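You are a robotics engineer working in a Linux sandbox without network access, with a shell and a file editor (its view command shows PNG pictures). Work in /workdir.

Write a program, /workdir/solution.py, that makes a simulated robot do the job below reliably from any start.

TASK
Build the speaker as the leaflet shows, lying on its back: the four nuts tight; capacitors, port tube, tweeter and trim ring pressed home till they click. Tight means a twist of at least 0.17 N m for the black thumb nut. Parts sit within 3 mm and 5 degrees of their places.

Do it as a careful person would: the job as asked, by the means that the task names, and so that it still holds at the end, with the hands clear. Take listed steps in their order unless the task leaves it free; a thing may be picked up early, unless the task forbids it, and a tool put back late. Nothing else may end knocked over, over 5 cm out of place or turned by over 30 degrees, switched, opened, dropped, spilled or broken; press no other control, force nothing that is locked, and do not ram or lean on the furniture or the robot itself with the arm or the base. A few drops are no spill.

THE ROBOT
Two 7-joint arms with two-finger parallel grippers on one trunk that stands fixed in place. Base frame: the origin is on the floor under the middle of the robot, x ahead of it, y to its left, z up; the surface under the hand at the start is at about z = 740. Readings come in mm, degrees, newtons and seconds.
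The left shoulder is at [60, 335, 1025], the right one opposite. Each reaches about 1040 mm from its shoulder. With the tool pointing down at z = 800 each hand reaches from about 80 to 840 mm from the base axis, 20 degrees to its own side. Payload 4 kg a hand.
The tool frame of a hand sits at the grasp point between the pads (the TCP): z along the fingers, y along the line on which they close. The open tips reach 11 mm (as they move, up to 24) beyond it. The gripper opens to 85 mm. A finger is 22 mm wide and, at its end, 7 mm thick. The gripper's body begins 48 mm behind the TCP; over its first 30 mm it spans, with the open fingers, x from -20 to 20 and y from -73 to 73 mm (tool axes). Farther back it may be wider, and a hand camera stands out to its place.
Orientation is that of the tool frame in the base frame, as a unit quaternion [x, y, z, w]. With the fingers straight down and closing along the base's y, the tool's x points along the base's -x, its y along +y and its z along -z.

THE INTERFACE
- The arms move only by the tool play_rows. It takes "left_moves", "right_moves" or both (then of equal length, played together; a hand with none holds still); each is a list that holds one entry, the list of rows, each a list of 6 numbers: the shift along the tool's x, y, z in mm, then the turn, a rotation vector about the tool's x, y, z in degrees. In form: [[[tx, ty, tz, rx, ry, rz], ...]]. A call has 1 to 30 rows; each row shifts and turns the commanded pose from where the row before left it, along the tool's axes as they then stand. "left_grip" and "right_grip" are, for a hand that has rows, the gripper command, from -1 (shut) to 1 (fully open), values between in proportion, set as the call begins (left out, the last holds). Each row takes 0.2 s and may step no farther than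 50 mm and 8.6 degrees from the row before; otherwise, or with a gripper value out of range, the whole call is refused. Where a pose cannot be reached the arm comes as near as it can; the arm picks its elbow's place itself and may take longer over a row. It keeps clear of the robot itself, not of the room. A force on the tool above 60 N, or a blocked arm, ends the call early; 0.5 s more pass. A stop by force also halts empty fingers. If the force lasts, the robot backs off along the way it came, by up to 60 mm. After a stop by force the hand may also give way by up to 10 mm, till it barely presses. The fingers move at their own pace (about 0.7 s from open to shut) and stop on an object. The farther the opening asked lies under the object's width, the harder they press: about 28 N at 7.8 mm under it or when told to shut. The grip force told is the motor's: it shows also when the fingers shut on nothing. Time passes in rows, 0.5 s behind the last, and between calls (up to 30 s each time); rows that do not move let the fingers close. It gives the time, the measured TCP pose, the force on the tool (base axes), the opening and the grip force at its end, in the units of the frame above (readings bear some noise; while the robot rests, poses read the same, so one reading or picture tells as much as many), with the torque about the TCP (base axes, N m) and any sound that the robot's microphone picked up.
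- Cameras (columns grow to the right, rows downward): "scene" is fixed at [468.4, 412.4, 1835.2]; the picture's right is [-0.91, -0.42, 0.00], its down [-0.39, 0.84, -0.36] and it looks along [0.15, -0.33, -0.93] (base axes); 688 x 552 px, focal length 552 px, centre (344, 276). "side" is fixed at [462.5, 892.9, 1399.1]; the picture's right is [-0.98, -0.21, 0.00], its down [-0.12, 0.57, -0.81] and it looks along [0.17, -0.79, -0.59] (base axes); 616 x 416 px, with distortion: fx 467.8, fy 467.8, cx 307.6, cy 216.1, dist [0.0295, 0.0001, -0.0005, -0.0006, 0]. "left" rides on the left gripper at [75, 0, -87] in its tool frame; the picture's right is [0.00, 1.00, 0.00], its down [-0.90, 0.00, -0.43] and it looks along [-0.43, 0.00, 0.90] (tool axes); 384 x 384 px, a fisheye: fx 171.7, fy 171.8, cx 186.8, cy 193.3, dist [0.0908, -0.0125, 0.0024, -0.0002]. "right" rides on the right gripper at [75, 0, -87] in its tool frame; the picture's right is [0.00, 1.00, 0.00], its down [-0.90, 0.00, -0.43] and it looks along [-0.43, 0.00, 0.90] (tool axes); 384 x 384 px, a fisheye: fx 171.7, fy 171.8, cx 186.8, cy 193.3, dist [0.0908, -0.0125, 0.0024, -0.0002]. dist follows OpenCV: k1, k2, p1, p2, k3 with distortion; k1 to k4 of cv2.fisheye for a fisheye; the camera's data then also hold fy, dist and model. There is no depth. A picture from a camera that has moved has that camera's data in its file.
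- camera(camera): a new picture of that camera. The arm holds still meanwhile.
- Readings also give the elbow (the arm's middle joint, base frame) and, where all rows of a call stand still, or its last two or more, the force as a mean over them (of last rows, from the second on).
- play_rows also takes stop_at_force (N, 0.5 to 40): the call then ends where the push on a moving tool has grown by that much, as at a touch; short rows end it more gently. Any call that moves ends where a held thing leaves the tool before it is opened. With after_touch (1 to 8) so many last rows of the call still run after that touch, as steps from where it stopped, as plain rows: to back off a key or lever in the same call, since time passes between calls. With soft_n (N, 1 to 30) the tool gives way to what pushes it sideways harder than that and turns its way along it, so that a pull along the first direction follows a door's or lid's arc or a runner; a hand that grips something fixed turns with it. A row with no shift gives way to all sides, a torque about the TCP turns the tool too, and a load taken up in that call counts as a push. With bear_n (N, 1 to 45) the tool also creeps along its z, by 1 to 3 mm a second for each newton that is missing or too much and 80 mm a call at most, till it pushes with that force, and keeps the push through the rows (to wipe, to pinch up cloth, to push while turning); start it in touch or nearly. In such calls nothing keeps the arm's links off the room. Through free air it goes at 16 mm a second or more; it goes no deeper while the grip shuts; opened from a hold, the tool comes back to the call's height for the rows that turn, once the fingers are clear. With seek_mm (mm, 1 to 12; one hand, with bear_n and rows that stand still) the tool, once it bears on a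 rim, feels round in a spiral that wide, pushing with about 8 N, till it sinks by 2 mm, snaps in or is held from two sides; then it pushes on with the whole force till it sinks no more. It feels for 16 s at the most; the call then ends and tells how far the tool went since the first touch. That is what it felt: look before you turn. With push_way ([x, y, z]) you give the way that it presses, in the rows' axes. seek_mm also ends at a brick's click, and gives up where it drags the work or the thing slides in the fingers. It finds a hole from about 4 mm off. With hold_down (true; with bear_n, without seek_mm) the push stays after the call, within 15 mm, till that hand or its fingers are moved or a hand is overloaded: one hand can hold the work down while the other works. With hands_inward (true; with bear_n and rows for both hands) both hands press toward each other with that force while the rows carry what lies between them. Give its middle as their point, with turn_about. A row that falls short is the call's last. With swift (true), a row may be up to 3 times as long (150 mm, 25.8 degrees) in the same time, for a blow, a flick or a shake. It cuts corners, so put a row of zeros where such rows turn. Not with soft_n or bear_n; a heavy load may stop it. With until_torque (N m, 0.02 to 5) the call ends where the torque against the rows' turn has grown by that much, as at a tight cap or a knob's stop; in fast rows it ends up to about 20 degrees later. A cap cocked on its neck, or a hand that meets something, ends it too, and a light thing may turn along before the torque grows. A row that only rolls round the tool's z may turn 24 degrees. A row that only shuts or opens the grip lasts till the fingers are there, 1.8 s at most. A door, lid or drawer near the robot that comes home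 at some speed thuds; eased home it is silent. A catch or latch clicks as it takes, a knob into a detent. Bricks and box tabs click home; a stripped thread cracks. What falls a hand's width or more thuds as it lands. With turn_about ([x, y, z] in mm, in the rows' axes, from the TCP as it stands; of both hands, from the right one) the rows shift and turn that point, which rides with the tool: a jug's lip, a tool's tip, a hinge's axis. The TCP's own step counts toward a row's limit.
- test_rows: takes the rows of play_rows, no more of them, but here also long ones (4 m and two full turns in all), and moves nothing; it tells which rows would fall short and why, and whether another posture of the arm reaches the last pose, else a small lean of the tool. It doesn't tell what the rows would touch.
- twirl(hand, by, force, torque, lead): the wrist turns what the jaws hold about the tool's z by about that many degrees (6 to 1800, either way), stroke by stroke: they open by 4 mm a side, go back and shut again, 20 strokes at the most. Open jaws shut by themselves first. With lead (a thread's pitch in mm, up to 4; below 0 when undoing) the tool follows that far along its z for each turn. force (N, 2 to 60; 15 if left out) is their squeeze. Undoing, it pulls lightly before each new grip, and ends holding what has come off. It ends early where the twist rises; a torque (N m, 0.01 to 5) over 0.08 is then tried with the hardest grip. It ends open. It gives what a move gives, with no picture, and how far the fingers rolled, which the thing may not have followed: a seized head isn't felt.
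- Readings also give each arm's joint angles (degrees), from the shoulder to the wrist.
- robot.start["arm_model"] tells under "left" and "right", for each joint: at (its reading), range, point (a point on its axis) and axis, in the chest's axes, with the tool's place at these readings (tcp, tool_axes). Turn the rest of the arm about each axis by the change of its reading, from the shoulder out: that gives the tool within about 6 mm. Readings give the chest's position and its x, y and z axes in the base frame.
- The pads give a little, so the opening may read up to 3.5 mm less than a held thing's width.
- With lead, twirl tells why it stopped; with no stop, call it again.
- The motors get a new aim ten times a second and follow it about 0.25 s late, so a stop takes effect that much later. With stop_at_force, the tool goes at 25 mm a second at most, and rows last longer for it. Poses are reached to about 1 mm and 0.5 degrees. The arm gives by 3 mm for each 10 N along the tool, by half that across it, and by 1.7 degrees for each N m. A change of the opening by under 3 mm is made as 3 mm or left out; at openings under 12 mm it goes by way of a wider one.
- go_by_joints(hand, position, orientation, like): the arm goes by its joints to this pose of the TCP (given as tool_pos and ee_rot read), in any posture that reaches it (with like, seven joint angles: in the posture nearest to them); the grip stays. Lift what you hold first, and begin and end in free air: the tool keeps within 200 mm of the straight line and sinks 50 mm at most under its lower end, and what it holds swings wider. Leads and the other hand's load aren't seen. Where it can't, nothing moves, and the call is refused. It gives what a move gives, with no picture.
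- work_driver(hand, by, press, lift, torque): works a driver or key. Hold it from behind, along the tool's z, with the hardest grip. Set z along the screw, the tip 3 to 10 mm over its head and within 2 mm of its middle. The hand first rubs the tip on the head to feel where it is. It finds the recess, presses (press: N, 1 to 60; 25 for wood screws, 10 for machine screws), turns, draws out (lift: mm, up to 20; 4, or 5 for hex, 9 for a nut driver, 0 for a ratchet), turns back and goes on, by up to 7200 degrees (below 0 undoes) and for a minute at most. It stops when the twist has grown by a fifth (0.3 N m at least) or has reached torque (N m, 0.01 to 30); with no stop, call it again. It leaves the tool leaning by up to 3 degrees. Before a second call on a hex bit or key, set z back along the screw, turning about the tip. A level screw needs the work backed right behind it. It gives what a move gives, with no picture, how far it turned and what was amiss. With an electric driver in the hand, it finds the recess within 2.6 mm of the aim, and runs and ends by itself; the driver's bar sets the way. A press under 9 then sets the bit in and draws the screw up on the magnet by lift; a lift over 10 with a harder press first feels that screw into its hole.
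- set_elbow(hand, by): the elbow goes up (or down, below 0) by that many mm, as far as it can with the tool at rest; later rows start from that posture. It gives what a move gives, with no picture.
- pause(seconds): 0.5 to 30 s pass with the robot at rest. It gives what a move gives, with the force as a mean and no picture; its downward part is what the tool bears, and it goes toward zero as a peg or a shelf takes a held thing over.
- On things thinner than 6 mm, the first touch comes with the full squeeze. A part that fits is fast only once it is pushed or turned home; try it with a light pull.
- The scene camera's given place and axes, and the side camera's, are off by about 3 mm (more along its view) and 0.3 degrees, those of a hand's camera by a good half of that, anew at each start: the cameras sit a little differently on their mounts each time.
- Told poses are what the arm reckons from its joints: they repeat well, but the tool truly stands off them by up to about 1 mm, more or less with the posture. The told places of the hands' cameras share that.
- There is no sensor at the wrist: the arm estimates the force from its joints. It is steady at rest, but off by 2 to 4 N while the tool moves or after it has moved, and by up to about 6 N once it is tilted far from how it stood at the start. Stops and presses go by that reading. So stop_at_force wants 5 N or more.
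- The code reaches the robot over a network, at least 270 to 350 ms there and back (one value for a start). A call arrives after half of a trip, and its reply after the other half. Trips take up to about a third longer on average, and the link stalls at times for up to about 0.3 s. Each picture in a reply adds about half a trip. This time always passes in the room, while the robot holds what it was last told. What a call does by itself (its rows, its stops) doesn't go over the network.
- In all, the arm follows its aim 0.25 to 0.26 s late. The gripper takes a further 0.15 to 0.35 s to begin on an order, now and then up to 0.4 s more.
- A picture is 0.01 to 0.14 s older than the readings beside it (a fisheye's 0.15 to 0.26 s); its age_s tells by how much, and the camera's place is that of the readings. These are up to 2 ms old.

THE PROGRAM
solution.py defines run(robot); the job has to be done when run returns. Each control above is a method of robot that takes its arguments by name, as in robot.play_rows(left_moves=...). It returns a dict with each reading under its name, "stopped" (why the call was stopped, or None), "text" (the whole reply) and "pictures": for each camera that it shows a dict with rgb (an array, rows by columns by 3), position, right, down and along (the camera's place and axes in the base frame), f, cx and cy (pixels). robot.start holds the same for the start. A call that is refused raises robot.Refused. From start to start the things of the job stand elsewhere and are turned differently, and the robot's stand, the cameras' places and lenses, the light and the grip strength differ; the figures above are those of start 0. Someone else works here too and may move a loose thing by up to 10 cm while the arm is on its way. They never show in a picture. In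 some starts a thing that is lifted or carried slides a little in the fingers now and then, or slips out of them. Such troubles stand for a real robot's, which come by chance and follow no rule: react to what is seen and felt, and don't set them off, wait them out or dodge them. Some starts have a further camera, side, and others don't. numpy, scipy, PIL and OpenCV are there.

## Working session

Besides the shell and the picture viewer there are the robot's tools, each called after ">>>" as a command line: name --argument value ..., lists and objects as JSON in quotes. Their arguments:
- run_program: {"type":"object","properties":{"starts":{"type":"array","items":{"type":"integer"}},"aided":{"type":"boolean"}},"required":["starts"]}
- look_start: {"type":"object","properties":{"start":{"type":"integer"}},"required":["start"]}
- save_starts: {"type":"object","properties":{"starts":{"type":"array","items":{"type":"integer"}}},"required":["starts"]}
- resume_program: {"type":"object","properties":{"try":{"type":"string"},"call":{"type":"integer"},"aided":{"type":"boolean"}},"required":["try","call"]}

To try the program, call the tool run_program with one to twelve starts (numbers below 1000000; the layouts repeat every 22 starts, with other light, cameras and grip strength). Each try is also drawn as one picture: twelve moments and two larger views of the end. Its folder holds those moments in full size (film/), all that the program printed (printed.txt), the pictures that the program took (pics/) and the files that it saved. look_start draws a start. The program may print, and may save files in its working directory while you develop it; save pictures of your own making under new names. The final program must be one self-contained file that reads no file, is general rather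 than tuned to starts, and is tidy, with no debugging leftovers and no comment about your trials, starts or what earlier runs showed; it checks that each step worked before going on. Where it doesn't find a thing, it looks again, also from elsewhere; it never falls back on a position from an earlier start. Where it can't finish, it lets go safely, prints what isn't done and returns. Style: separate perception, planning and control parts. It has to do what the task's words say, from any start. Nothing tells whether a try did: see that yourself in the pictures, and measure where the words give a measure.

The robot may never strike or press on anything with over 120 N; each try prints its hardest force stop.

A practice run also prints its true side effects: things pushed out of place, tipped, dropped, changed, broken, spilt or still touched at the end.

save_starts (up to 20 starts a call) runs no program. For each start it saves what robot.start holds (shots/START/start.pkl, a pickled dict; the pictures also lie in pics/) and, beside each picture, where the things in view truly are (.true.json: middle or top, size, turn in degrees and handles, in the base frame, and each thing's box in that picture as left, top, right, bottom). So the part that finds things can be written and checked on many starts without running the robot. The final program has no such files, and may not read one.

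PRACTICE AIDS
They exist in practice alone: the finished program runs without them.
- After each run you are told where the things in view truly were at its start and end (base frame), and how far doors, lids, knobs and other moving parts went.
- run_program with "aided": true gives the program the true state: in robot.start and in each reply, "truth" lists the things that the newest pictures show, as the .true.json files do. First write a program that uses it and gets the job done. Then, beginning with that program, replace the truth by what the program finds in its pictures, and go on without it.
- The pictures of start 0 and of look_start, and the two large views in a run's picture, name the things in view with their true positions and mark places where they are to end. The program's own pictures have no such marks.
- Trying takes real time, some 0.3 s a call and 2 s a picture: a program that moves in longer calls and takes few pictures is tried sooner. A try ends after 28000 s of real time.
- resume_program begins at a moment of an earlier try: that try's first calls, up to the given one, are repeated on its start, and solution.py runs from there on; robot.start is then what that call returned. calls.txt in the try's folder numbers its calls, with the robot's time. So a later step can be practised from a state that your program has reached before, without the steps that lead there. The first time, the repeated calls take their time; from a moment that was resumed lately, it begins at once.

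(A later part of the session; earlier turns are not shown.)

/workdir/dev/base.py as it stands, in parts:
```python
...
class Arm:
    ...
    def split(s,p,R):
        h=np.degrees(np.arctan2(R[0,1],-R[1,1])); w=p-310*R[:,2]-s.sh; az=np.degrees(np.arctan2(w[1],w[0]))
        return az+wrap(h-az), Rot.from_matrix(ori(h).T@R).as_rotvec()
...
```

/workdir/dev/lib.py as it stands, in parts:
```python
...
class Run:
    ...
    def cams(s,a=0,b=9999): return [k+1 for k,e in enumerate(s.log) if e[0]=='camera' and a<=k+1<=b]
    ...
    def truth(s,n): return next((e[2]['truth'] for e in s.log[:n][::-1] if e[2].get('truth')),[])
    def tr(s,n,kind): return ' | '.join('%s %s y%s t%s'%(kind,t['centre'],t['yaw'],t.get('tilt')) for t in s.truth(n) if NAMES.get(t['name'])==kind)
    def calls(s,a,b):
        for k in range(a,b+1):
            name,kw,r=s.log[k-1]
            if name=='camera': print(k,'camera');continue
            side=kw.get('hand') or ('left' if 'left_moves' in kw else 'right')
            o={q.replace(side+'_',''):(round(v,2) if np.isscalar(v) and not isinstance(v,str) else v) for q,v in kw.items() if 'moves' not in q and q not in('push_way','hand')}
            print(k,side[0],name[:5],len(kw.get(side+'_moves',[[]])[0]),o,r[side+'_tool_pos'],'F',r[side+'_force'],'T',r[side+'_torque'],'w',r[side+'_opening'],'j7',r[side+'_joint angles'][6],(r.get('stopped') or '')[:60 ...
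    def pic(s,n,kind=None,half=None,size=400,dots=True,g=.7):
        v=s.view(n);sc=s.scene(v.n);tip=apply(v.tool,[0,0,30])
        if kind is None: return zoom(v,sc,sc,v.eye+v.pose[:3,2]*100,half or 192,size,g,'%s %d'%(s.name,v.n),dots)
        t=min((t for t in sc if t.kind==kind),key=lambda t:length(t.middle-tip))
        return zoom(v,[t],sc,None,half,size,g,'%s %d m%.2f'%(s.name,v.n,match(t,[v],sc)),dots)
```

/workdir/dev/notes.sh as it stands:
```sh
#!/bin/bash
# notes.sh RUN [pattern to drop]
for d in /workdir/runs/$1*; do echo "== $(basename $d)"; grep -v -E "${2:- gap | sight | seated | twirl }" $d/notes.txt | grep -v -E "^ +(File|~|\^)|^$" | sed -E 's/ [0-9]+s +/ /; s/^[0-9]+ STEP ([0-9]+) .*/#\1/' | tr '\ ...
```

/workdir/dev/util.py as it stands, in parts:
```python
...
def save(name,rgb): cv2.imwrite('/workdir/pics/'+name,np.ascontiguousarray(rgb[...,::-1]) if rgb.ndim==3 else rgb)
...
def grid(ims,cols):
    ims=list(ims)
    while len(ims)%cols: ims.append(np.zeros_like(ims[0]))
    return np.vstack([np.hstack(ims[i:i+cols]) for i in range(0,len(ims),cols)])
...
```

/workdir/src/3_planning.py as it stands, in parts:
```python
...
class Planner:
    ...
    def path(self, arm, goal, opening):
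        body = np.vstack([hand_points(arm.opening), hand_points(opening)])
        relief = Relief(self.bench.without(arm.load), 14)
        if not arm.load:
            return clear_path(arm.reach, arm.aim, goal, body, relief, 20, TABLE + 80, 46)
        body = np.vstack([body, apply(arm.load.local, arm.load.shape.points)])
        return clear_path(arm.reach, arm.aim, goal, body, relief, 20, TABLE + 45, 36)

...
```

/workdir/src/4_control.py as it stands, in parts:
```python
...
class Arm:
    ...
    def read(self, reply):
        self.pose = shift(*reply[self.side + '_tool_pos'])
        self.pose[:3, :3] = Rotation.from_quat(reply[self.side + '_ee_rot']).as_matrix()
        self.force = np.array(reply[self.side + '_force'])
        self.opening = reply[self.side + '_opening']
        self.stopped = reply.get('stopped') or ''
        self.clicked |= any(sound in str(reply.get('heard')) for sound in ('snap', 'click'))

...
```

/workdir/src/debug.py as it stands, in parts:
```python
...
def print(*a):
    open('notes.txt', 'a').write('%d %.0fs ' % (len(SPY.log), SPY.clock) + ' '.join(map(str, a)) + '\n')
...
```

```bash
cd /workdir; cat src/5_job.py src/debug.py dev/x_drop.py
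```

```text
# ======================================================================================
# The job
# ======================================================================================

STEPS = (
    ('board', 'cabinet', (60, 0, 13)),
    *(('capacitor', 'board', (*at, 2)) for at in SOCKETS),
    ('coil', 'board', (*POST, 2)),
    *(('pad', 'cabinet', (-55, 27 * s, 9)) for s in SIGNS),
    ('brace', 'cabinet', (BRACE_SLOT, 0, 40)),
    *(('dowel', 'cabinet', (*at, 55)) for at in DOWEL_HOLES),
    ('baffle', 'cabinet', (0, 0, 75)),
    *(('nut', 'baffle', (*at, 12)) for at in STUDS),
    ('tweeter', 'baffle', (*TWEETER_HOLE, -11)),
    ('port', 'baffle', (*PORT_HOLE, -33)),
    ('woofer', 'baffle', (*WOOFER_HOLE, -32.5)),
    ('ring', 'baffle', (*WOOFER_HOLE, 12)),
)
CLICKING = ('capacitor', 'tweeter', 'port', 'ring')
PRESS_FORCES = (28, 34, 40, 45)
NUT_PITCH, NUT_TORQUE = 1.0, 0.28
SLIDE = 7  # a part may have slid nearly this far down the fingers unseen
TOLERANCE = 2.5
ATTEMPTS = 8


class Job:
    """Takes the leaflet's steps in turn and checks each one."""

    def __init__(self, robot):
        self.arms = [Arm(robot, 'left'), Arm(robot, 'right')]
        self.bench = Bench()
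        self.planner = Planner(self.arms, self.bench)

    # ---- moving about

    def park(self, arm):
        if not arm.parked:
            spot = shift(470, 440 * arm.outward, 960) @ pointing(0)
            arm.go_along(self.planner.path(arm, spot, arm.opening))
            arm.parked = True

    def travel(self, arm, goal, opening=None):
        """Goes to a pose over everything in between, with the other arm out of the way."""
        self.park(next(other for other in self.arms if other is not arm))
        arm.parked = False
        arm.go_along(self.planner.path(arm, goal, arm.opening if opening is None else opening), opening)

    def look_from(self, eye):
        arm, tool = self.planner.viewpoint(eye, [arm for arm in self.arms if not arm.load])
        self.travel(arm, tool, 85)
        return arm.look()

    # ---- finding things

    def overview(self, arm):
        views = []
        for x, y, z, heading, lean in ((690, 470, 980, -90, 0), (760, 300, 960, 0, 20), (600, 330, 980, 0, 0)):
            arm.go_along(self.planner.path(arm, shift(x, y * arm.outward, z) @ pointing(heading * arm.outward, lean), 85), 85)
            views.append(arm.look())
        return views

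    def calibrate(self, arm):
        cabinet, views = self.bench.first('cabinet'), []
        for roll in (120, 40, -40, -120):
            heading = azimuth(cabinet.middle - arm.reach.shoulder) + roll * arm.outward
            self.travel(arm, arm.reach.drawn_in(shift(*cabinet.middle[:2], TABLE + 145) @ pointing(heading), 25))
            views.append(arm.look())
        calibrate_mount(cabinet, views, [])
        settle_way_round(cabinet, views, [])
        arm.mount = calibrate_mount(cabinet, views, [])

    def survey(self):
        seen = [self.overview(arm) for arm in self.arms]
        views = seen[0] + seen[1]
        self.bench.things.append(detect('cabinet', views, [], 1, lambda _: TABLE)[0][1])
        for arm, own in zip(self.arms, seen):
            self.calibrate(arm)
            for view in own:
                view.set_mount(arm.mount)
        if self.bench.take_stock(views):
            views = [self.look_from(eye) for eye in table_grid(((600, 900), (-420, 500)), 220, TABLE + 240).reshape(-1, 3)]
            missing = self.bench.take_stock(views)
            if missing:
                raise Setback('not found: ' + ', '.join(missing))
        self.planner.mark_table()

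    def look_round(self, spot, height):
        return [self.look_from([*apply(turn(z=angle), [70, 0, 0])[:2] + spot[:2], TABLE + height]) for angle in (180, 60, -60)]

    def locate(self, thing):
        """Finds a thing again that has been moved or has fallen."""
        bench = self.bench
        thing = thing.host if thing.host is bench.first('holder') else thing
        whole = thing is bench.work
        gone = [bench.first('cabinet'), *bench.fitted] if whole else [thing, *(t for t in bench.things if t.host is thing)]
        scene = bench.without(*gone)
        level = thing.pose[2, 3]
        ground = (lambda _: level) if whole else Relief(scene, 0).under
        views = self.look_round(thing.middle, 250)
        for wide in (False, True):
            if wide:
                views += [self.look_from(eye) for eye in table_grid(((600, 900), (-420, 500)), 220, TABLE + 240).reshape(-1, 3)]
            merit, found = detect(thing.kind, views, scene, 1, ground)[0]
            print('  found', thing.kind, round(merit, 2), found.middle.round(), 'was', thing.middle.round())  # DEV
            if merit > FOUND:
                if found.shape.repeats == 1:
                    settle_way_round(found, views, scene)
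                if whole:
                    bench.move_work(found.pose)
                else:
                    thing.pose = found.pose
                return
        raise Setback(f'the {thing.kind} cannot be found')

    def sight_part(self, arm, part):
        """Updates the pose of a loose part from close by."""
        target = part.host if part.host is self.bench.first('holder') else part
        before = target.pose
        for aside in (0, 45):
            if aside:
                self.travel(arm, arm.reach.drawn_in(shift(z=20) @ arm.aim @ shift(-aside), 10))
            quality = track(target, [arm.look()], self.bench.things, 6)
            print('  sight', target.kind, round(quality, 2), (target.pose - before)[:2, 3].round(1))  # DEV
            if quality > SEEN:
                return
            target.pose = before
        raise Lost(part)

    def sight_work(self, arm, host):
        """Updates the poses of the speaker, of the part of it that is worked on, and of what the arm holds."""
        view = arm.look()
        if arm.load:
            track_load(arm.load, view, self.bench.things, arm.pose, arm.opening)
        if not self.bench.track_work(view):
            raise Lost(self.bench.work)
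        if host.kind == 'board':
            before = host.local
            if refine(host, [view], self.bench.things, leeway(0.5, 0.3, 0, 0.5)) < SEEN:
                host.local = before
        return view

    # ---- handling parts

    def pick(self, part, move):
        arm, hold = move.arm, HOLDS[part.kind]
        tool = part.pose @ move.grasp
        above = part.shape.height - hold.point[2] + 6
        back = -20 * turn(z=heading_of(tool))[:2, 0]
        self.travel(arm, shift(*back, above + 28) @ tool, hold.gape)
        self.sight_part(arm, part)
        tool = part.pose @ move.grasp
        arm.go(shift(z=above) @ tool)
        if arm.feel_down(tool, 5, 7) and arm.miss(tool) > 3:
            raise Setback(f'the fingers met something over the {part.kind}')
        arm.grip(0)
        if abs(arm.opening - hold.width) > 3.5:
            arm.grip(hold.gape)
            raise Setback(f'the fingers did not get the {part.kind}')
        arm.load, arm.clicked = part, False
        part.ride_on(arm)
        part.local = shift(y=-apply(part.local @ move.grasp, [0, 0, fingertip(hold.width)])[1]) @ part.local

    def let_go(self, arm, host):
        arm.grip(HOLDS[arm.unload(host).kind].release)
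        arm.rise(45)

    def set_down(self, arm, goal):
        """Puts the held part on the table."""
        part = arm.load
        self.travel(arm, shift(z=25) @ goal @ inv(part.local))
        track_load(part, arm.look(), self.bench.things, arm.pose, arm.opening)
        arm.feel_down(shift(z=-1.5) @ goal @ inv(part.local), 4)
        self.let_go(arm, None)
        part.pose = goal

    def insert(self, arm, host, goal):
        """Lowers the held part to its goal, a pose in the host's frame; True if it went as deep as expected."""
        part, hold = arm.load, HOLDS[arm.load.kind]

        def tool(height):
            return shift(z=height) @ host.pose @ goal @ inv(part.local)

        def gap():
            return part.pose[2, 3] - (host.pose @ goal)[2, 3]

        def home():
            print('  gap', round(gap(), 1), (part.pose - host.pose @ goal)[:2, 3].round(1))  # DEV
            return arm.clicked or gap() < (hold.entry - 0.8 if part.kind == 'nut' else hold.drop + 2.2)

        near = hold.entry + 13
        hover = max(near, TABLE + 90 - (host.pose @ goal)[2, 3])
        self.travel(arm, tool(hover))
        if hover > near + 20:
            self.sight_work(arm, host)
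            arm.go(tool(near), 20)
        for attempt in range(3):
            self.sight_work(arm, host)
            arm.feel_down(tool(hold.drop or -2))
            if not (part.shape.repeats or part.kind == 'nut' or home()):
                arm.seek(26 if part.kind == 'capacitor' else 10, 3 + attempt)
            for radius in (1.2, 1.9, 2.6):
                if home():
                    return True
                before = gap()
                arm.jiggle(radius if gap() > SLIDE else 0.6)
                if hold.entry > 2 * SLIDE - 1 and before - 1 < gap() < SLIDE:
                    return home()
            if home():
                return True
            arm.rise(near - gap())
        raise Setback(f'the {part.kind} would not go in')

    def tighten(self, arm, host):
        """Runs the held nut down its stud until the twist holds twice over."""
        arm.roll(120, NUT_PITCH)
        arm.unload(host)
        if FAST: return arm.grip(32), arm.rise(45)  # DEV
        for _ in range(10):
            rolled = arm.twirl(by=1080, torque=NUT_TORQUE, lead=NUT_PITCH)
            print('  twirl', rolled, arm.stopped[:30], arm.pose[:3, 3].round(1))  # DEV
            if arm.stopped and rolled < 45:
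                arm.rise(45)
                return
        raise Setback('a nut does not come tight')

    def press(self, part, force, attempt=0):
        """Presses a part down if need be; tells whether it clicked, and how high it stands over where it should."""
        hold, plan = HOLDS[part.kind], self.planner.press(part, attempt)
        if not plan:
            raise Setback(f'no hand can press on the {part.kind}')
        arm, stance = plan[0], inv(part.pose) @ plan[1]
        self.travel(arm, shift(z=max(hold.entry, 15) + 10) @ part.pose @ stance, hold.stance)
        self.sight_work(arm, part.host)
        tool, arm.clicked = part.pose @ stance, False
        arm.feel_down(shift(z=-5) @ tool)
        proud = arm.pose[2, 3] - tool[2, 3]
        print('  touch', part.kind, round(proud, 1))  # DEV
        if (-TOLERANCE if part.kind in CLICKING else TOLERANCE) < proud < hold.drop + SLIDE and part.kind != 'pad':
            arm.bear(force)
            proud = max(arm.pose[2, 3] - tool[2, 3], 0)
            print('  pressed', (arm.pose - tool)[:3, 3].round(1), arm.clicked)  # DEV
        arm.rise(20)
        return arm.clicked, proud

    def check_seated(self, arm, part, sure):
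        """Makes sure, by sight or else by touch, that a part that was let go lies in its seat."""
        view, seat = self.sight_work(arm, part.host), part.local
        quality = track(part, [view], self.bench.things, 3)
        print('  seated', part.kind, round(quality, 2), (part.local - seat)[:2, 3].round(1))  # DEV
        plain = quality > PLAIN and length((part.local - seat)[:3, 3]) < 2
        if not (plain and part.kind == 'board'):
            part.local = seat
        if not (plain and sure) and abs(self.press(part, 8)[1]) > TOLERANCE:
            raise Lost(part)

    def click_home(self, part):
        for attempt, force in enumerate(PRESS_FORCES):
            clicked, proud = self.press(part, force, attempt)
            if clicked:
                return
            if not -TOLERANCE < proud < SLIDE:
                raise Lost(part)
        raise Setback(f'the {part.kind} does not click')

    def draw_near(self):
        """Slides the speaker by its baffle to where the hands can turn every nut."""
        pull, baffle = self.planner.pull(), self.bench.work
        move = pull is not None and self.planner.move(baffle, [pull @ baffle.pose])
        if move:
            print('  pull', pull[:2, 3])  # DEV
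            arm, hold = move.arm, HOLDS['baffle']
            self.travel(arm, shift(z=40) @ baffle.pose @ move.grasp, hold.gape)
            self.sight_work(arm, baffle)
            if not arm.feel_down(baffle.pose @ move.grasp, 5, 7):
                arm.grip(0)
                arm.go(pull @ arm.aim, 4)
                self.bench.move_work(pull @ baffle.pose)
                arm.grip(hold.release)
            arm.rise(60)
            self.sight_work(arm, baffle)

    def fit(self, part, host, seat):
        """Gets a part to its seat, a pose in the host's frame, and fastens it there."""
        if part.kind == 'nut':
            self.draw_near()
        move = self.planner.seating(part, host.pose @ seat)
        if not move:
            relay = self.planner.relay(part, host.pose @ seat)
            if relay:
                print('  relay', relay.goal[:3, 3].round())  # DEV
                self.pick(part, relay)
                self.set_down(relay.arm, relay.goal)
                move = self.planner.seating(part, host.pose @ seat)
        if not move:
            raise Setback(f'no hand can bring the {part.kind} to its place')
        arm, goal = move.arm, inv(host.pose) @ move.goal
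        self.pick(part, move)
        sure = self.insert(arm, host, goal) and part.kind != 'pad'
        if part.kind == 'nut':
            self.tighten(arm, host)
        else:
            self.let_go(arm, host)
        part.local = seat
        if part.kind not in CLICKING:
            if FAST and part.kind == 'nut': return  # DEV
            self.check_seated(arm, part, sure)
        elif not arm.clicked:
            self.click_home(part)

    def recover(self, setback):
        """Gets the hands clear and empty, and finds what was lost."""
        for arm in self.arms:
            if not arm.parked:
                arm.rise(45)
        if isinstance(setback, Lost):
            self.locate(setback.thing)
        for arm in self.arms:
            goal = self.planner.set_down(arm, self.bench.work.middle) if arm.load else None
            if goal is not None:
                self.set_down(arm, goal)

    def step(self, kind, host, place):
        host = self.bench.first(host)
        loose = [t for t in self.bench.things if t.kind == kind and t not in self.bench.fitted]
        part = (max if kind == 'nut' else min)(loose, key=lambda t: length(t.middle - host.middle))
        for attempt in range(ATTEMPTS):
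            try:
                self.fit(part, host, shift(*place))
                self.bench.fitted.append(part)
                return
            except Setback as setback:
                print('SETBACK', setback)  # DEV
                if attempt == ATTEMPTS - 1:
                    raise
                self.recover(setback)


def run(robot):
    job, done = Job(robot), 0
    try:
        job.survey()
        for step in STEPS:
            job.step(*step)
            done += 1
    except Setback as setback:
        print(f'Stopped: {setback}. Not done:', ', '.join(kind for kind, _, _ in STEPS[done:]))
    for arm in job.arms:
        job.park(arm)


# ---- development logging (not part of the final program)
import pickle, time, traceback, builtins, sys
import os, re
START = int((re.findall(r'start(\d+)', os.getcwd()) or [-1])[-1])
JOBS = []
_init = Job.__init__
def _init2(s, r): JOBS.append(s); _init(s, r)
Job.__init__ = _init2
def _state(job):
    T = job.bench.things
    ix = lambda h: T.index(h) if h in T else None
    return dict(scene=[(t.kind, t.pose) for t in T], hosts=[ix(t.host) for t in T], fitted=[ix(t) for t in job.bench.fitted],
                mounts=[a.mount for a in job.arms], loads=[ix(a.load) for a in job.arms], parked=[a.parked for a in job.arms], table=job.planner.table)
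def _restore(job, st):
    T = job.bench.things = [Thing(k, p) for k, p in st['scene']]
    for t, h in zip(T, st['hosts']):
        if h is not None: t.ride_on(T[h])
    job.bench.fitted = [T[i] for i in st['fitted']]; job.planner.table = st['table']
    for a, m, l, p in zip(job.arms, st['mounts'], st['loads'], st['parked']):
        a.mount, a.parked = m, p
        if l is not None: a.load = T[l]; T[l].ride_on(a)
class Spy:
    def __init__(s, robot):
        s.r, s.start, s.Refused, s.log, s.snaps, s.clock = robot, robot.start, robot.Refused, [], [], robot.start.get('clock', 0)
    def __getattr__(s, name):
        def call(**kw):
            st = _state(JOBS[0])
            r = getattr(s.r, name)(**kw)
            s.clock = r.get('clock', s.clock)
            s.log.append((name, kw, r)); s.snaps.append(st)
            if r.get('heard') and 'snap' not in str(r['heard']): print('  HEARD', r['heard'])
            if 'left the tool' in str(r.get('stopped')): print('  SLIPPED OUT')
            return r
        return call
_run, _step = run, Job.step
def print(*a):
    open('notes.txt', 'a').write('%d %.0fs ' % (len(SPY.log), SPY.clock) + ' '.join(map(str, a)) + '\n')
def _logged_step(job, *a):
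    print('STEP', STEPS.index(a), a[0])
    return _step(job, *a)
Job.step = _logged_step
def run(robot):
    global SPY
    SPY = Spy(robot); t0 = time.time()
    try:
        if RESUME:
            old = pickle.load(open('/workdir/runs/%s/log.pkl' % RESUME[0], 'rb'))
            SPY.start = {**old['start'], **robot.pause(seconds=.5)}
            job = Job(SPY); _restore(job, old['snaps'][RESUME[1]]); del old
            if 'experiment' in globals(): experiment(job)
            for k in RESUME[2]: job.step(*STEPS[k])
        elif 'experiment' in globals() and START in EXP_STARTS: experiment(Job(SPY))
        else:
            _run(SPY)
    except Exception:
        print('CRASH', traceback.format_exc())
    print('END real %.0f cpu %.0f' % (time.time() - t0, time.process_time()))
    pickle.dump(dict(start=SPY.start, log=SPY.log, snaps=SPY.snaps + [_state(JOBS[0])]), open('log.pkl', 'wb'))
EXP_STARTS = (5, 6, 11)
def experiment(job):
    job.survey(); rng = np.random.default_rng(START)
    order = ('dowel', 'capacitor', 'coil', 'nut', 'brace', 'pad', 'port', 'tweeter', 'board', 'ring', 'woofer')
    for part in sorted((t for t in job.bench.things if t.kind in order), key=lambda t: order.index(t.kind)):
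        try:
            m = job.planner.move(part, spins(part.pose))
            if not m: print('nomove', part.kind); continue
            job.pick(part, m); arm = m.arm
            arm.rise(rng.uniform(40, 75))
            d = unit((job.bench.work.middle - part.middle)[:2]) * rng.uniform(0, 35)
            arm.go(twisted(arm.aim, np.r_[d, 0, rng.normal(0, 4, 2), 0], part.middle))
            at = part.middle; arm.unload(None); arm.grip(HOLDS[part.kind].gape); arm.rise(30)
            part.pose = shift(*at[:2], TABLE)
            job.look_round(at, 220)
            tr = [t for t in SPY.log[-1][2].get('truth', []) if part.kind in t['name']]
            tr.sort(key=lambda t: length(np.array(t['centre'][:2]) - at[:2]))
            print('DROP', part.kind, at.round(), [(t['centre'], t.get('tilt')) for t in tr[:1]])
        except Setback as e:
            print('SETBACK', e)
            for a in job.arms:
                if a.load: job.let_go(a, None)
                elif not a.parked: a.rise(45)
```

```bash
cd /workdir; cat dev/lib.py; ls runs | tail -30; dev/notes.sh 014 " load | gap | sight | seated | twirl " 1500
```

```text
import sys,glob,time
from util import save,grid,gam,pickle
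for f in sorted(glob.glob('/workdir/src/[1-5]_*.py')): exec(compile(open(f).read(),f,'exec'))
np.set_printoptions(precision=2,suppress=True,linewidth=200)
NAMES={'speaker cabinet':'cabinet','crossover board':'board','copper coil':'coil','damping pad':'pad','cross brace':'brace','dowel':'dowel','speaker baffle':'baffle','woofer':'woofer','yellow capacitor':'capacitor','black thumb nut':'nut','trim ring':'ring','tweeter':'tweeter','port tube':'port'}
def mkview(l,mount=np.eye(4)):
    T=np.eye(4);T[:3,:3]=l[4];T[:3,3]=l[3]
    v=View(l[2],T,l[5],mount);v.side=l[0];v.name=l[1];return v
def truthings(T):
    return [Thing(NAMES[t['name']],shift(*t['centre'][:2],t['foot_top_z'][0])@turn(z=t['yaw'])) for t in T if t['name'] in NAMES]
def zoom(view,things,scene,centre=None,half=None,size=400,g=.7,text='',dots=True):
    if centre is None: centre=things[0].middle
    c=view.project(np.asarray(centre,float))
    if half is None: half=1.35*np.hypot(things[0].shape.radius,things[0].shape.height/2)*172/length(centre-view.eye)+4
    s=size/2/half
    M=np.array([[s,0,size/2-s*c[0]],[0,s,size/2-s*c[1]]])
    im=gam(np.clip(cv2.warpAffine(view.rgb,M,(size,size),flags=cv2.INTER_CUBIC),0,255),g)
    fr=cv2.warpAffine(view.free,M,(size,size))>.5
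    im[cv2.morphologyEx(fr.astype(np.uint8),cv2.MORPH_GRADIENT,np.ones((2,2)))>0]=(0,200,255)
    for t in [t for t in things if dots and t.kind!='stand']:
        o=Outline(t,view,scene)
        if not len(o): continue
        for u,q in zip(o.pixels@M[:,:2].T+M[:,2],o.support(o.pixels)):
            cv2.circle(im,(int(u[0]*16),int(u[1]*16)),18,(0,255,0) if q>.4 else (255,0,0),-1,cv2.LINE_AA,4)
    cv2.putText(im,text,(4,14),0,.45,(255,0,255),1,cv2.LINE_AA)
    return im
def desc(t): p=t.pose;return '%s %.1f %.1f %.1f yaw %.1f tilt %.1f'%(t.kind,*p[:3,3],azimuth(p[:,0]),angle_between(p[:3,2],UP))
class Run:
    def __init__(s,name):
        s.name=name;s.__dict__.update(pickle.load(open('/workdir/runs/%s/log.pkl'%name,'rb')))
    def before(s,n):
        return next((e[2] for e in s.log[:n][::-1] if 'left_tool_pos' in e[2]),s.start)
    def tool(s,n,side):
        r=s.before(n);T=shift(*r[side+'_tool_pos']);T[:3,:3]=Rotation.from_quat(r[side+'_ee_rot']).as_matrix();return T
    def cams(s,a=0,b=9999): return [k+1 for k,e in enumerate(s.log) if e[0]=='camera' and a<=k+1<=b]
    def snap(s,n): return s.snaps[min(n,len(s.snaps)-1)]
    def view(s,n):
        n=s.cams(0,n)[-1];e=s.log[n-1];side=e[1]['camera']
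        v=View(e[2]['pictures'][side],s.tool(n,side),s.before(n)[side+'_opening'],s.snap(max(n,32))['mounts'][side=='right']);v.side=side;v.n=n;return v
    def scene(s,n): return [Thing(k,p) for k,p in s.snap(n)['scene']]
    def truth(s,n): return next((e[2]['truth'] for e in s.log[:n][::-1] if e[2].get('truth')),[])
    def tr(s,n,kind): return ' | '.join('%s %s y%s t%s'%(kind,t['centre'],t['yaw'],t.get('tilt')) for t in s.truth(n) if NAMES.get(t['name'])==kind)
    def calls(s,a,b):
        for k in range(a,b+1):
            name,kw,r=s.log[k-1]
            if name=='camera': print(k,'camera');continue
            side=kw.get('hand') or ('left' if 'left_moves' in kw else 'right')
            o={q.replace(side+'_',''):(round(v,2) if np.isscalar(v) and not isinstance(v,str) else v) for q,v in kw.items() if 'moves' not in q and q not in('push_way','hand')}
            print(k,side[0],name[:5],len(kw.get(side+'_moves',[[]])[0]),o,r[side+'_tool_pos'],'F',r[side+'_force'],'T',r[side+'_torque'],'w',r[side+'_opening'],'j7',r[side+'_joint angles'][6],(r.get('stopped') or '')[:60],r.get('heard') or '')
    def pic(s,n,kind=None,half=None,size=400,dots=True,g=.7):
        v=s.view(n);sc=s.scene(v.n);tip=apply(v.tool,[0,0,30])
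        if kind is None: return zoom(v,sc,sc,v.eye+v.pose[:3,2]*100,half or 192,size,g,'%s %d'%(s.name,v.n),dots)
        t=min((t for t in sc if t.kind==kind),key=lambda t:length(t.middle-tip))
        return zoom(v,[t],sc,None,half,size,g,'%s %d m%.2f'%(s.name,v.n,match(t,[v],sc)),dots)
009_start0
010_start0
011_start1
011_start14
011_start2
011_start3
011_start4
011_start5
011_start6
011_start9
012_start0
012_start1
012_start14
012_start2
012_start4
012_start9
013_start10
013_start16
013_start18
013_start3
013_start7
013_start8
014_start11
014_start12
014_start13
014_start15
014_start31
014_start36
014_start5
014_start6
== 014_start11
45 DROP dowel [ 533. -278.  804.] [([531.0, -280.0, 769.0], 0)];61 DROP dowel [ 538. -224.  805.] [([538.0, -228.0, 769.0], 0)];76 DROP dowel [ 538. -194.  832.] [([534.0, -175.0, 759.0], 0)];91 DROP dowel [ 537. -166.  822.] [([537.0, -167.0, 769.0], 0)];107 DROP capacitor [ 704. -293.  816.] [([686.0, -355.0, 748.0], 90)];122 DROP capacitor [ 754. -248.  826.] [([812.0, -229.0, 748.0], 90)];137 DROP coil [ 661. -268.  800.] [([662.0, -271.0, 748.0], 0)];153 DROP nut [527. 372. 817.] [([530.0, 413.0, 747.0], 180)];168 DROP nut [549. 285. 790.] [([530.0, 413.0, 747.0], 180)];183 DROP nut [534. 248. 811.] [([530.0, 413.0, 747.0], 180)];198 DROP nut [527. 479. 788.] [([534.0, 502.0, 747.0], 0)];214 DROP brace [ 597. -382.  827.] [([596.0, -412.0, 746.0], 90)];229 DROP pad [ 597. -234.  798.] [([596.0, -238.0, 766.0], 23)];244 DROP pad [ 593. -171.  794.] [([593.0, -168.0, 764.0], 20)];260 DROP port [916. 357. 818.] [];275 DROP tweeter [815. 447. 800.] [];291 DROP board [ 684. -143.  816.] [([683.0, -132.0, 750.0], 0)];306 DROP ring [862. -86. 818.] [];323 DROP woofer [869. 205. 822.] [([836.0, 223.0, 773.0], 0)];323 END real 649 cpu 33;

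== 014_start12
#0;#1;#2;#3;#4;99 touch pad 0.3;#5;105 SETBACK the pad is not where it was;112 found pad 1.36 [ 540. -344.  752.] was [ 600. -298.  752.];129 touch pad 0.6;#6;#7;#8;#9;#10;#11;#12;201 pull [-16. -12.];#13;#14;#15;256 relay [ 655. -135.  740.];#16;297 touch tweeter 1.8;298 pressed [0.2 0.1 0.5] True;299 SLIPPED OUT;#17;313 touch port 1.3;314 pressed [ 0.7  0.2 -0.4] True;315 SLIPPED OUT;#18;#19;342 touch ring 1.0;343 pressed [ 0.6 -0.4 -0.7] True;345 END real 2540 cpu 54;

== 014_start13
#0;37 slid board 0.33 0.62 [ 6.1  4.9 -9.4] [ 16.5 -18.3   1.9];39 SETBACK the right arm fell short;44 SETBACK the board is not where it was;52 found board 0.71 [597. -19. 759.] was [ 495. -452.  913.];73 found board 0.75 [597. -18. 759.] was [ 495. -452.  913.];73 Stopped: the board cannot be found. Not done: board, capacitor, capacitor, coil, pad, pad, brace, dowel, dowel, dowel, dowel, baffle, nut, nut, nut, nut, tweeter, port, woofer, ring;74 END real 229 cpu 29;

== 014_start15
#0;#1;#2;#3;#4;99 touch pad 1.0;#5;118 touch pad 1.2;#6;#7;#8;#9;#10;#11;#12;194 pull [-16.  -4.];#13;#14;#15;247 relay [ 730. -110.  740.];#16;288 touch tweeter 2.3;289 pressed [0.5 0.7 1. ] True;290 SLIPPED OUT;#17;303 touch port 1.9;304 pressed [0.6 0.5 0.4] True;#18;#19;331 touch ring 1.0;332 pressed [ 1.1  0.4 -0.2] True;335 END real 2656 cpu 49;

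== 014_start31
#0;#1;#2;#3;#4;99 touch pad 0.8;#5;118 touch pad 0.3;#6;145 SETBACK the brace would not go in;#7;#8;#9;#10;#11;#12;223 pull [-28.  -4.];#13;#14;#15;#16;308 touch tweeter 2.1;309 pressed [-0.   0.2  0.6] True;310 SLIPPED OUT;#17;323 touch port 1.1;324 pressed [ 0.   0.2 -0.2] True;#18;#19;351 touch ring 0.9;352 pressed [ 0.3 -0.1 -0.8] True;354 END real 2736 cpu 47;

== 014_start36
#0;#1;#2;#3;#4;99 touch pad 0.7;#5;118 touch pad 0.8;#6;#7;#8;#9;160 SLIPPED OUT;160 SETBACK the dowel is not where it was;167 found dowel 0.55 [ 581. -289.  755.] was [ 558. -198.  800.];191 found dowel 0.54 [833.  34. 755.] was [ 558. -198.  800.];191 Stopped: the dowel cannot be found. Not done: dowel, dowel, baffle, nut, nut, nut, nut, tweeter, port, woofer, ring;192 END real 586 cpu 39;

== 014_start5
45 DROP dowel [ 545. -239.  827.] [([547.0, -240.0, 769.0], 0)];61 DROP dowel [ 539. -215.  801.] [([547.0, -238.0, 769.0], 0)];76 DROP dowel [ 545. -153.  801.] [([547.0, -152.0, 755.0], 0)];91 DROP dowel [ 544. -115.  814.] [([571.0, -132.0, 744.0], 90)];107 DROP capacitor [ 622. -332.  806.] [([665.0, -383.0, 748.0], 90)];122 DROP capacitor [ 804. -276.  811.] [([805.0, -277.0, 752.0], 0)];137 DROP coil [ 658. -237.  811.] [([681.0, -222.0, 750.0], 6)];153 DROP nut [534. 350. 817.] [([523.0, 395.0, 747.0], 0)];168 DROP nut [529. 381. 805.] [([558.0, 351.0, 752.0], 90)];183 DROP nut [530. 435. 815.] [([561.0, 438.0, 747.0], 180)];198 DROP nut [546. 207. 803.] [([558.0, 351.0, 752.0], 90)];214 DROP brace [ 573. -372.  823.] [([571.0, -373.0, 755.0], 0)];229 DROP pad [ 602. -241.  794.] [([603.0, -242.0, 752.0], 0)];244 DROP pad [ 607. -113.  806.] [([607.0, -114.0, 752.0], 0)];260 DROP port [814. 334. 827.] [];275 DROP tweeter [779. 412. 824.] [];291 DROP board [ 687. -138.  794.]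 [([690.0, -126.0, 750.0], 0)];306 DROP ring [ 806. -171.  814.] [];322 DROP woofer [800. 193. 827.] [([844.0, 227.0, 773.0], 0)];322 END real 639 cpu 34;

== 014_start6
45 DROP dowel [ 549. -309.  818.] [([556.0, -334.0, 758.0], 91)];60 DROP dowel [ 549. -269.  822.] [([544.0, -241.0, 759.0], 0)];75 DROP dowel [ 555. -212.  801.] [([552.0, -213.0, 769.0], 0)];91 DROP dowel [ 554. -177.  829.] [([552.0, -212.0, 769.0], 0)];107 DROP capacitor [ 667. -318.  822.] [([610.0, -309.0, 752.0], 180)];122 DROP capacitor [ 765. -318.  799.] [([696.0, -279.0, 748.0], 90)];137 DROP coil [ 649. -257.  792.] [([648.0, -257.0, 748.0], 0)];153 DROP nut [526. 460. 807.] [([523.0, 414.0, 747.0], 180)];157 SETBACK the fingers met something over the nut;173 DROP nut [532. 293. 802.] [([526.0, 290.0, 750.0], 40)];189 DROP nut [531. 258. 819.] [([526.0, 284.0, 747.0], 0)];205 DROP brace [ 650. -380.  797.] [([650.0, -371.0, 746.0], 90)];220 DROP pad [ 592. -260.  794.] [([591.0, -261.0, 752.0], 0)];235 DROP pad [ 602. -136.  793.] [([600.0, -136.0, 752.0], 0)];251 DROP port [760. 288. 813.] [];266 DROP tweeter [787. 356. 809.] [];282 DROP board [ 665. -147.  821.] [([665.0, -149.0, 750.0], 0)];297 DROP ring [ 809. -200.  793.] [];313 DROP woofer [808. 173. 841.] [([807.0, 140.0, 773.0], 0)];313 END real 656 cpu 35;
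```

```bash
cd /workdir/dev; export OMP_NUM_THREADS=1; cat ../runs/014_start13/notes.txt; cat > a.py <<'E'
from lib import *
r=Run('014_start13'); r.calls(28,46)
print(r.cams(28,75))
ims=[r.pic(n) for n in r.cams(28,52)]
for n in r.cams(28,52): print(n, r.tr(n,'board'))
save(grid(ims,3),'a.png')
for n in range(34,45): print(n, r.log[n-1][2].get('right_joint angles'), r.log[n-1][2].get('text','')[:300] if n in (38,39,44) else '')
E
python3 a.py; cat util.py
```

```text
30 64s STEP 0 board
32 82s   sight board 0.75 [-0.2 -1.1]
37 92s   load board 0.33 [ 0.  -0.2  0.4] 117
37 92s   slid board 0.33 0.62 [ 6.1  4.9 -9.4] [ 16.5 -18.3   1.9]
39 96s SETBACK the right arm fell short
42 100s   sight board 0.12 [ 2.9 -0.7]
44 103s   sight board 0.07 [-25.3 -26.7]
44 103s SETBACK the board is not where it was
52 117s   found board 0.71 [597. -19. 759.] was [ 495. -452.  913.]
73 150s   found board 0.75 [597. -18. 759.] was [ 495. -452.  913.]
73 150s Stopped: the board cannot be found. Not done: board, capacitor, capacitor, coil, pad, pad, brace, dowel, dowel, dowel, dowel, baffle, nut, nut, nut, nut, tweeter, port, woofer, ring
74 158s END real 229 cpu 29
28 camera
29 r play_ 12 {} [615.4, 43.6, 885.5] F [-0.8, 0.9, 2.0] T [-0.19, -0.16, -0.06] w 85.3 j7 110.9  
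30 camera
31 r play_ 16 {'grip': -0.39} [718.4, -187.1, 817.6] F [0.6, 0.3, 1.2] T [-0.05, 0.03, -0.02] w 26.0 j7 42.5  
32 camera
33 r play_ 4 {} [729.1, -171.4, 790.7] F [0.4, -0.9, 1.1] T [0.16, -0.13, -0.05] w 26.0 j7 41.4  
34 r play_ 6 {'stop_at_force': 7} [729.3, -170.4, 767.2] F [-0.5, 0.1, 2.4] T [-0.06, -0.19, 0.04] w 26.0 j7 41.2  
35 r play_ 1 {'grip': -1.0} [729.4, -170.3, 767.5] F [-0.8, -0.2, 2.6] T [0.01, -0.18, -0.01] w 8.1 j7 41.2  
36 r play_ 14 {} [606.5, 7.2, 857.5] F [0.5, 0.4, 1.0] T [-0.14, -0.07, 0.07] w 8.1 j7 11.3  
37 camera
38 r play_ 6 {} [610.1, 9.2, 827.1] F [1.0, 1.1, 1.2] T [-0.28, 0.02, -0.09] w 8.1 j7 13.6  
39 r play_ 4 {} [609.2, 9.2, 826.0] F [0.5, 0.5, 1.2] T [-0.16, -0.16, -0.1] w 8.1 j7 13.6  
40 r play_ 3 {} [608.9, 8.3, 836.4] F [-0.1, 0.5, -0.8] T [-0.01, -0.13, -0.06] w 8.1 j7 13.8  
41 r play_ 10 {'grip': -0.39} [590.5, -10.9, 885.7] F [0.4, -0.2, 1.8] T [0.03, 0.01, 0.02] w 26.5 j7 13.0  
42 camera
43 r play_ 7 {} [560.7, -43.4, 898.3] F [0.0, 0.5, 2.1] T [-0.09, -0.07, 0.11] w 26.5 j7 14.1  
44 camera
45 r play_ 3 {} [561.0, -42.6, 943.4] F [0.6, -0.6, 1.0] T [0.14, 0.1, 0.07] w 26.5 j7 14.4  
46 r play_ 14 {} [469.4, -440.3, 959.8] F [0.4, -0.3, 0.8] T [-0.04, 0.02, 0.06] w 26.5 j7 17.4  
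[28, 30, 32, 37, 42, 44, 48, 50, 52, 54, 56, 58, 60, 62, 65, 67, 69, 71, 73]
28 board [729.0, -192.0, 750.0] y-92.0 t0
30 board [729.0, -192.0, 750.0] y-92.0 t0
32 board [729.0, -192.0, 750.0] y-92.0 t0
37 board [604.0, -13.0, 826.0] y-98.0 t25
42 board [595.0, -19.0, 769.0] y-100.0 t10
44 board [595.0, -19.0, 769.0] y-100.0 t10
48 board [595.0, -19.0, 769.0] y-100.0 t10
50 board [595.0, -19.0, 769.0] y-100.0 t10
52 board [595.0, -19.0, 769.0] y-100.0 t10
import numpy as np, cv2, pickle, json
def load(n):
    return pickle.load(open('/workdir/shots/%d/start.pkl'%n,'rb'))
def truth(n):
    out=[]
    import glob
    for f in glob.glob('/workdir/shots/%d/pics/*.true.json'%n):
        for t in json.load(open(f))['things']:
            if not any(o['name']==t['name'] and o.get('centre')==t.get('centre') for o in out): out.append(t)
    return out
def project(pic,P):
    P=np.asarray(P,float)
    d=P-np.asarray(pic['position'])
    x=d@np.asarray(pic['right']);y=d@np.asarray(pic['down']);z=d@np.asarray(pic['along'])
    fx=pic['f'];fy=pic.get('fy',fx)
    m=pic.get('model')
    if m=='fisheye':
        r=np.hypot(x,y)+1e-12;th=np.arctan2(r,z);k=pic['dist'];t2=th*th
        td=th*(1+t2*(k[0]+t2*(k[1]+t2*(k[2]+t2*k[3]))))
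        a=x/r*td;b=y/r*td
    else:
        a=x/z;b=y/z
        if m=='radial':
            k1,k2,p1,p2,k3=pic['dist'];r2=a*a+b*b;g=1+r2*(k1+r2*(k2+r2*k3))
            a,b=a*g+2*p1*a*b+p2*(r2+2*a*a),b*g+p1*(r2+2*b*b)+2*p2*a*b
    return np.stack([fx*a+pic['cx'],fy*b+pic['cy']],-1)
def ortho(pic,x0,x1,y0,y1,z,res,interp=cv2.INTER_CUBIC):
    # up = +x, left = +y
    xs=np.arange(x1,x0,-res);ys=np.arange(y1,y0,-res)
    X,Y=np.meshgrid(xs,ys,indexing='ij')
    uv=project(pic,np.stack([X,Y,np.full_like(X,z,dtype=float)],-1)).astype(np.float32)
    return cv2.remap(np.ascontiguousarray(pic['rgb']),uv[...,0],uv[...,1],interp)
def save(name,rgb): cv2.imwrite('/workdir/pics/'+name,np.ascontiguousarray(rgb[...,::-1]) if rgb.ndim==3 else rgb)
def loadpic(path):
    p=json.load(open(path.replace('.png','.json')));p['rgb']=cv2.imread(path)[...,::-1].copy();return p
def grid(ims,cols):
    ims=list(ims)
    while len(ims)%cols: ims.append(np.zeros_like(ims[0]))
    return np.vstack([np.hstack(ims[i:i+cols]) for i in range(0,len(ims),cols)])
def vcam(pic,P,half,size=500,up=(0,0,1)):
    c=np.asarray(pic['position'],float);a=np.asarray(P,float)-c;d=np.linalg.norm(a);a/=d
    r=np.cross(a,up);r/=np.linalg.norm(r);dn=np.cross(a,r)
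    f=size/2/half*d
    u,v=np.meshgrid(np.arange(size)-size/2,np.arange(size)-size/2)
    W=c+a*f+u[...,None]*r+v[...,None]*dn
    uv=project(pic,W).astype(np.float32)
    return dict(position=c,right=r,down=dn,along=a,f=f,cx=size/2,cy=size/2,rgb=cv2.remap(np.ascontiguousarray(pic['rgb']),uv[...,0],uv[...,1],cv2.INTER_CUBIC))
def gam(im,g=.6): return (255*(im/255.)**g).astype(np.uint8)Traceback (most recent call last):
  File "/workdir/dev/a.py", line 6, in <module>
    save(grid(ims,3),'a.png')
    ~~~~^^^^^^^^^^^^^^^^^^^^^
  File "/workdir/dev/util.py", line 33, in save
    def save(name,rgb): cv2.imwrite('/workdir/pics/'+name,np.ascontiguousarray(rgb[...,::-1]) if rgb.ndim==3 else rgb)
                                    ~~~~~~~~~~~~~~~~^~~~~
numpy._core._exceptions._UFuncNoLoopError: ufunc 'add' did not contain a loop with signature matching types (dtype('<U14'), dtype('uint8')) -> None
```

```bash
cd /workdir/dev; export OMP_NUM_THREADS=1; cat > a.py <<'E'
from lib import *
# count carries and slips over runs
import os
for d in sorted(glob.glob('/workdir/runs/01[0-4]*')):
    if not os.path.exists(d+'/notes.txt'): continue
    t=open(d+'/notes.txt').read()
    ev=[l for l in t.split('\n') if 'slid' in l or 'HEARD' in l or 'not where' in l]
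    print(os.path.basename(d), t.count('STEP'), [e[:70] for e in ev][:5])
r=Run('014_start36'); r.calls(156,162)
print(r.log[159][2]['text'][:600])
for n in r.cams(160,170): print(n, r.tr(n,'dowel'))
print([ (t['name'],t.keys()) for t in r.truth(167)][:3], [t['name'] for t in r.truth(167)])
E
python3 a.py
```

```text
012_start0 13 []
012_start1 20 ['50 110s the board is not where it was', '60 129s the capacitor was not where it had been', '96 216s the pad was not where it had been', '185 396s the cabinet is not where it was', '198 417s the cabinet is not where it was']
012_start14 20 ['51 114s the board is not where it was', '61 133s the capacitor was not where it had been', '69 149s the capacitor was not where it had been', '238 543s the baffle was not where it had been', '264 610s the nut was not where it had been']
012_start2 14 ['57 132s the capacitor was not where it had been', '64 148s the board is not where it was', '74 170s the capacitor was not where it had been', '168 364s the dowel was not where it had been', '176 382s the dowel was not where it had been']
012_start4 14 ['206 500s the cabinet is not where it was', '238 563s the baffle was not where it had been', '257 609s the nut was not where it had been', '265 626s the nut was not where it had been', '273 644s the nut was not where it had been']
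012_start9 16 ['51 110s the capacitor was not where it had been', '184 368s the cabinet is not where it was', '197 388s the cabinet is not where it was', '210 408s the cabinet is not where it was', '220 429s the nut was not where it had been']
013_start10 12 ['109 248s   slid pad 0.12 0.3 [-1.2 -6.3 -7.7] [-19.8   2.3  -2. ]', '186 415s SETBACK the cabinet is not where it was']
013_start16 12 ['109 242s   slid pad 0.17 0.37 [-0.3 -4.2 -5.2] [-12.    0.   -1.6]', '185 401s SETBACK the cabinet is not where it was']
013_start18 12 ['109 237s   slid pad 0.15 0.39 [ 0.3 -4.9 -6. ] [-14.5  -2.6  -1.8]', '219 479s SETBACK the cabinet is not where it was']
013_start3 12 ['111 243s   slid pad 0.12 0.34 [-0.4 -2.6 -4.6] [-14.5   0.5  -1.2]', '188 416s SETBACK the baffle is not where it was', '206 450s SETBACK the cabinet is not where it was']
013_start7 5 []
013_start8 12 ['107 230s   slid pad 0.11 0.32 [-0.4 -6.6 -7.9] [-19.9   0.1  -1.4]', '190 399s SETBACK the cabinet is not where it was']
014_start11 0 []
014_start12 20 ['105 230s SETBACK the pad is not where it was']
014_start13 1 ['37 92s   slid board 0.33 0.62 [ 6.1  4.9 -9.4] [ 16.5 -18.3   1.9]', '44 103s SETBACK the board is not where it was']
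014_start15 20 []
014_start31 20 []
014_start36 10 ['160 357s SETBACK the dowel is not where it was']
014_start5 0 []
014_start6 0 []
156 camera
157 l play_ 4 {} [527.0, -231.4, 806.1] F [0.4, 0.7, 0.1] T [-0.14, -0.21, -0.03] w 22.4 j7 -9.2  
158 l play_ 6 {'stop_at_force': 7} [527.2, -231.8, 780.7] F [0.3, 0.0, 1.2] T [-0.12, -0.15, 0.18] w 22.4 j7 -9.1  
159 l play_ 1 {'grip': -1.0} [527.2, -231.8, 781.2] F [0.4, 0.0, 1.5] T [-0.12, -0.15, 0.19] w 7.7 j7 -9.1  
160 l play_ 16 {} [554.4, -195.7, 822.6] F [-0.3, -0.8, 0.9] T [0.01, -0.09, 0.13] w 0.0 j7 -12.6 stopped in row 4 (left hand): the held thing left the tool;  
161 l play_ 3 {} [554.6, -195.5, 867.9] F [1.1, 0.0, -1.8] T [-0.07, 0.01, 0.06] w 0.0 j7 -12.0  
162 l play_ 6 {'grip': 1.0} [466.6, -163.3, 882.0] F [1.9, 0.6, 0.2] T [-0.16, 0.1, 0.03] w 85.2 j7 3.3  
clock: 357.2
left_tool_pos: [554.4, -195.7, 822.6]
left_ee_rot: [0.942, -0.324, 0.084, 0.028]
left_force: [-0.3, -0.8, 0.9]
left_torque: [0.01, -0.09, 0.13]
left_opening: 0.0
left_grasp_force: 35.3
left_joint angles: [45.6, 61.7, -5.4, 46.6, 7.4, 62.0, -12.6]
left_elbow: [323.0, 69.1, 1225.0]
right_tool_pos: [468.2, -439.0, 960.5]
right_ee_rot: [1.0, 0.0, 0.0, 0.002]
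right_force: [-0.3, -0.5, -0.3]
right_torque: [0.14, -0.09, -0.02]
right_opening: 21.6
right_grasp_force: 0.0
right_joint angles: [-5.3, 20.2, 13.2, 98.5, -4.9, 61.7, 20.0]
right_elbow: [205.9, -349.0, 1419.0]
left joints allow a 
163 dowel [708.0, 151.0, 810.0] y-37.0 t0 | dowel [564.0, 132.0, 810.0] y-37.0 t0 | dowel [530.0, -234.0, 759.0] y-91.0 t0 | dowel [530.0, -274.0, 759.0] y-90.0 t0
165 dowel [708.0, 151.0, 810.0] y-37.0 t0 | dowel [564.0, 132.0, 810.0] y-37.0 t0 | dowel [530.0, -234.0, 759.0] y-91.0 t0 | dowel [530.0, -274.0, 759.0] y-90.0 t0
167 dowel [708.0, 151.0, 810.0] y-37.0 t0 | dowel [564.0, 132.0, 810.0] y-37.0 t0 | dowel [530.0, -234.0, 759.0] y-91.0 t0 | dowel [530.0, -274.0, 759.0] y-90.0 t0
170 dowel [708.0, 151.0, 810.0] y-37.0 t0 | dowel [564.0, 132.0, 810.0] y-37.0 t0 | dowel [530.0, -234.0, 759.0] y-91.0 t0 | dowel [530.0, -274.0, 759.0] y-90.0 t0
[('speaker cabinet', dict_keys(['name', 'centre', 'size', 'yaw', 'tilt', 'foot_top_z'])), ('crossover board', dict_keys(['name', 'centre', 'size', 'yaw', 'tilt', 'foot_top_z'])), ('copper coil', dict_keys(['name', 'centre', 'size', 'yaw', 'tilt', 'foot_top_z']))] ['speaker cabinet', 'crossover board', 'copper coil', 'damping pad', 'damping pad', 'cross brace', 'dowel', 'dowel', 'dowel', 'dowel', 'speaker baffle', 'woofer', 'yellow capacitor', 'yellow capacitor', 'black thumb nut', 'black thumb nut']
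```

```bash
cd /workdir; ls runs; ls runs/014_start36; head -5 runs/014_start36/calls.txt; sed -n 158,162p runs/014_start36/calls.txt; cat runs/014_start36/printed.txt | head -20; grep -l "left the tool" runs/*/calls.txt runs/*/printed.txt 2>/dev/null; du -sh runs
```

```text
002_start1
004_start0
005_start0
006_start0
007_start0
008_start0
009_start0
010_start0
011_start1
011_start14
011_start2
011_start3
011_start4
011_start5
011_start6
011_start9
012_start0
012_start1
012_start14
012_start2
012_start4
012_start9
013_start10
013_start16
013_start18
013_start3
013_start7
013_start8
014_start11
014_start12
014_start13
014_start15
014_start31
014_start36
014_start5
014_start6
calls.txt
film
film.png
log.pkl
notes.txt
pics
printed.txt
solution.py
1 3.5 s play_rows
2 4.0 s camera
3 7.8 s play_rows
4 8.2 s camera
5 10.6 s play_rows
158 354.0 s play_rows
159 355.5 s play_rows
160 357.2 s play_rows
161 358.9 s play_rows
162 361.0 s play_rows
runs/006_start0/printed.txt
runs/007_start0/printed.txt
runs/008_start0/printed.txt
runs/010_start0/printed.txt
1.5G	runs
```

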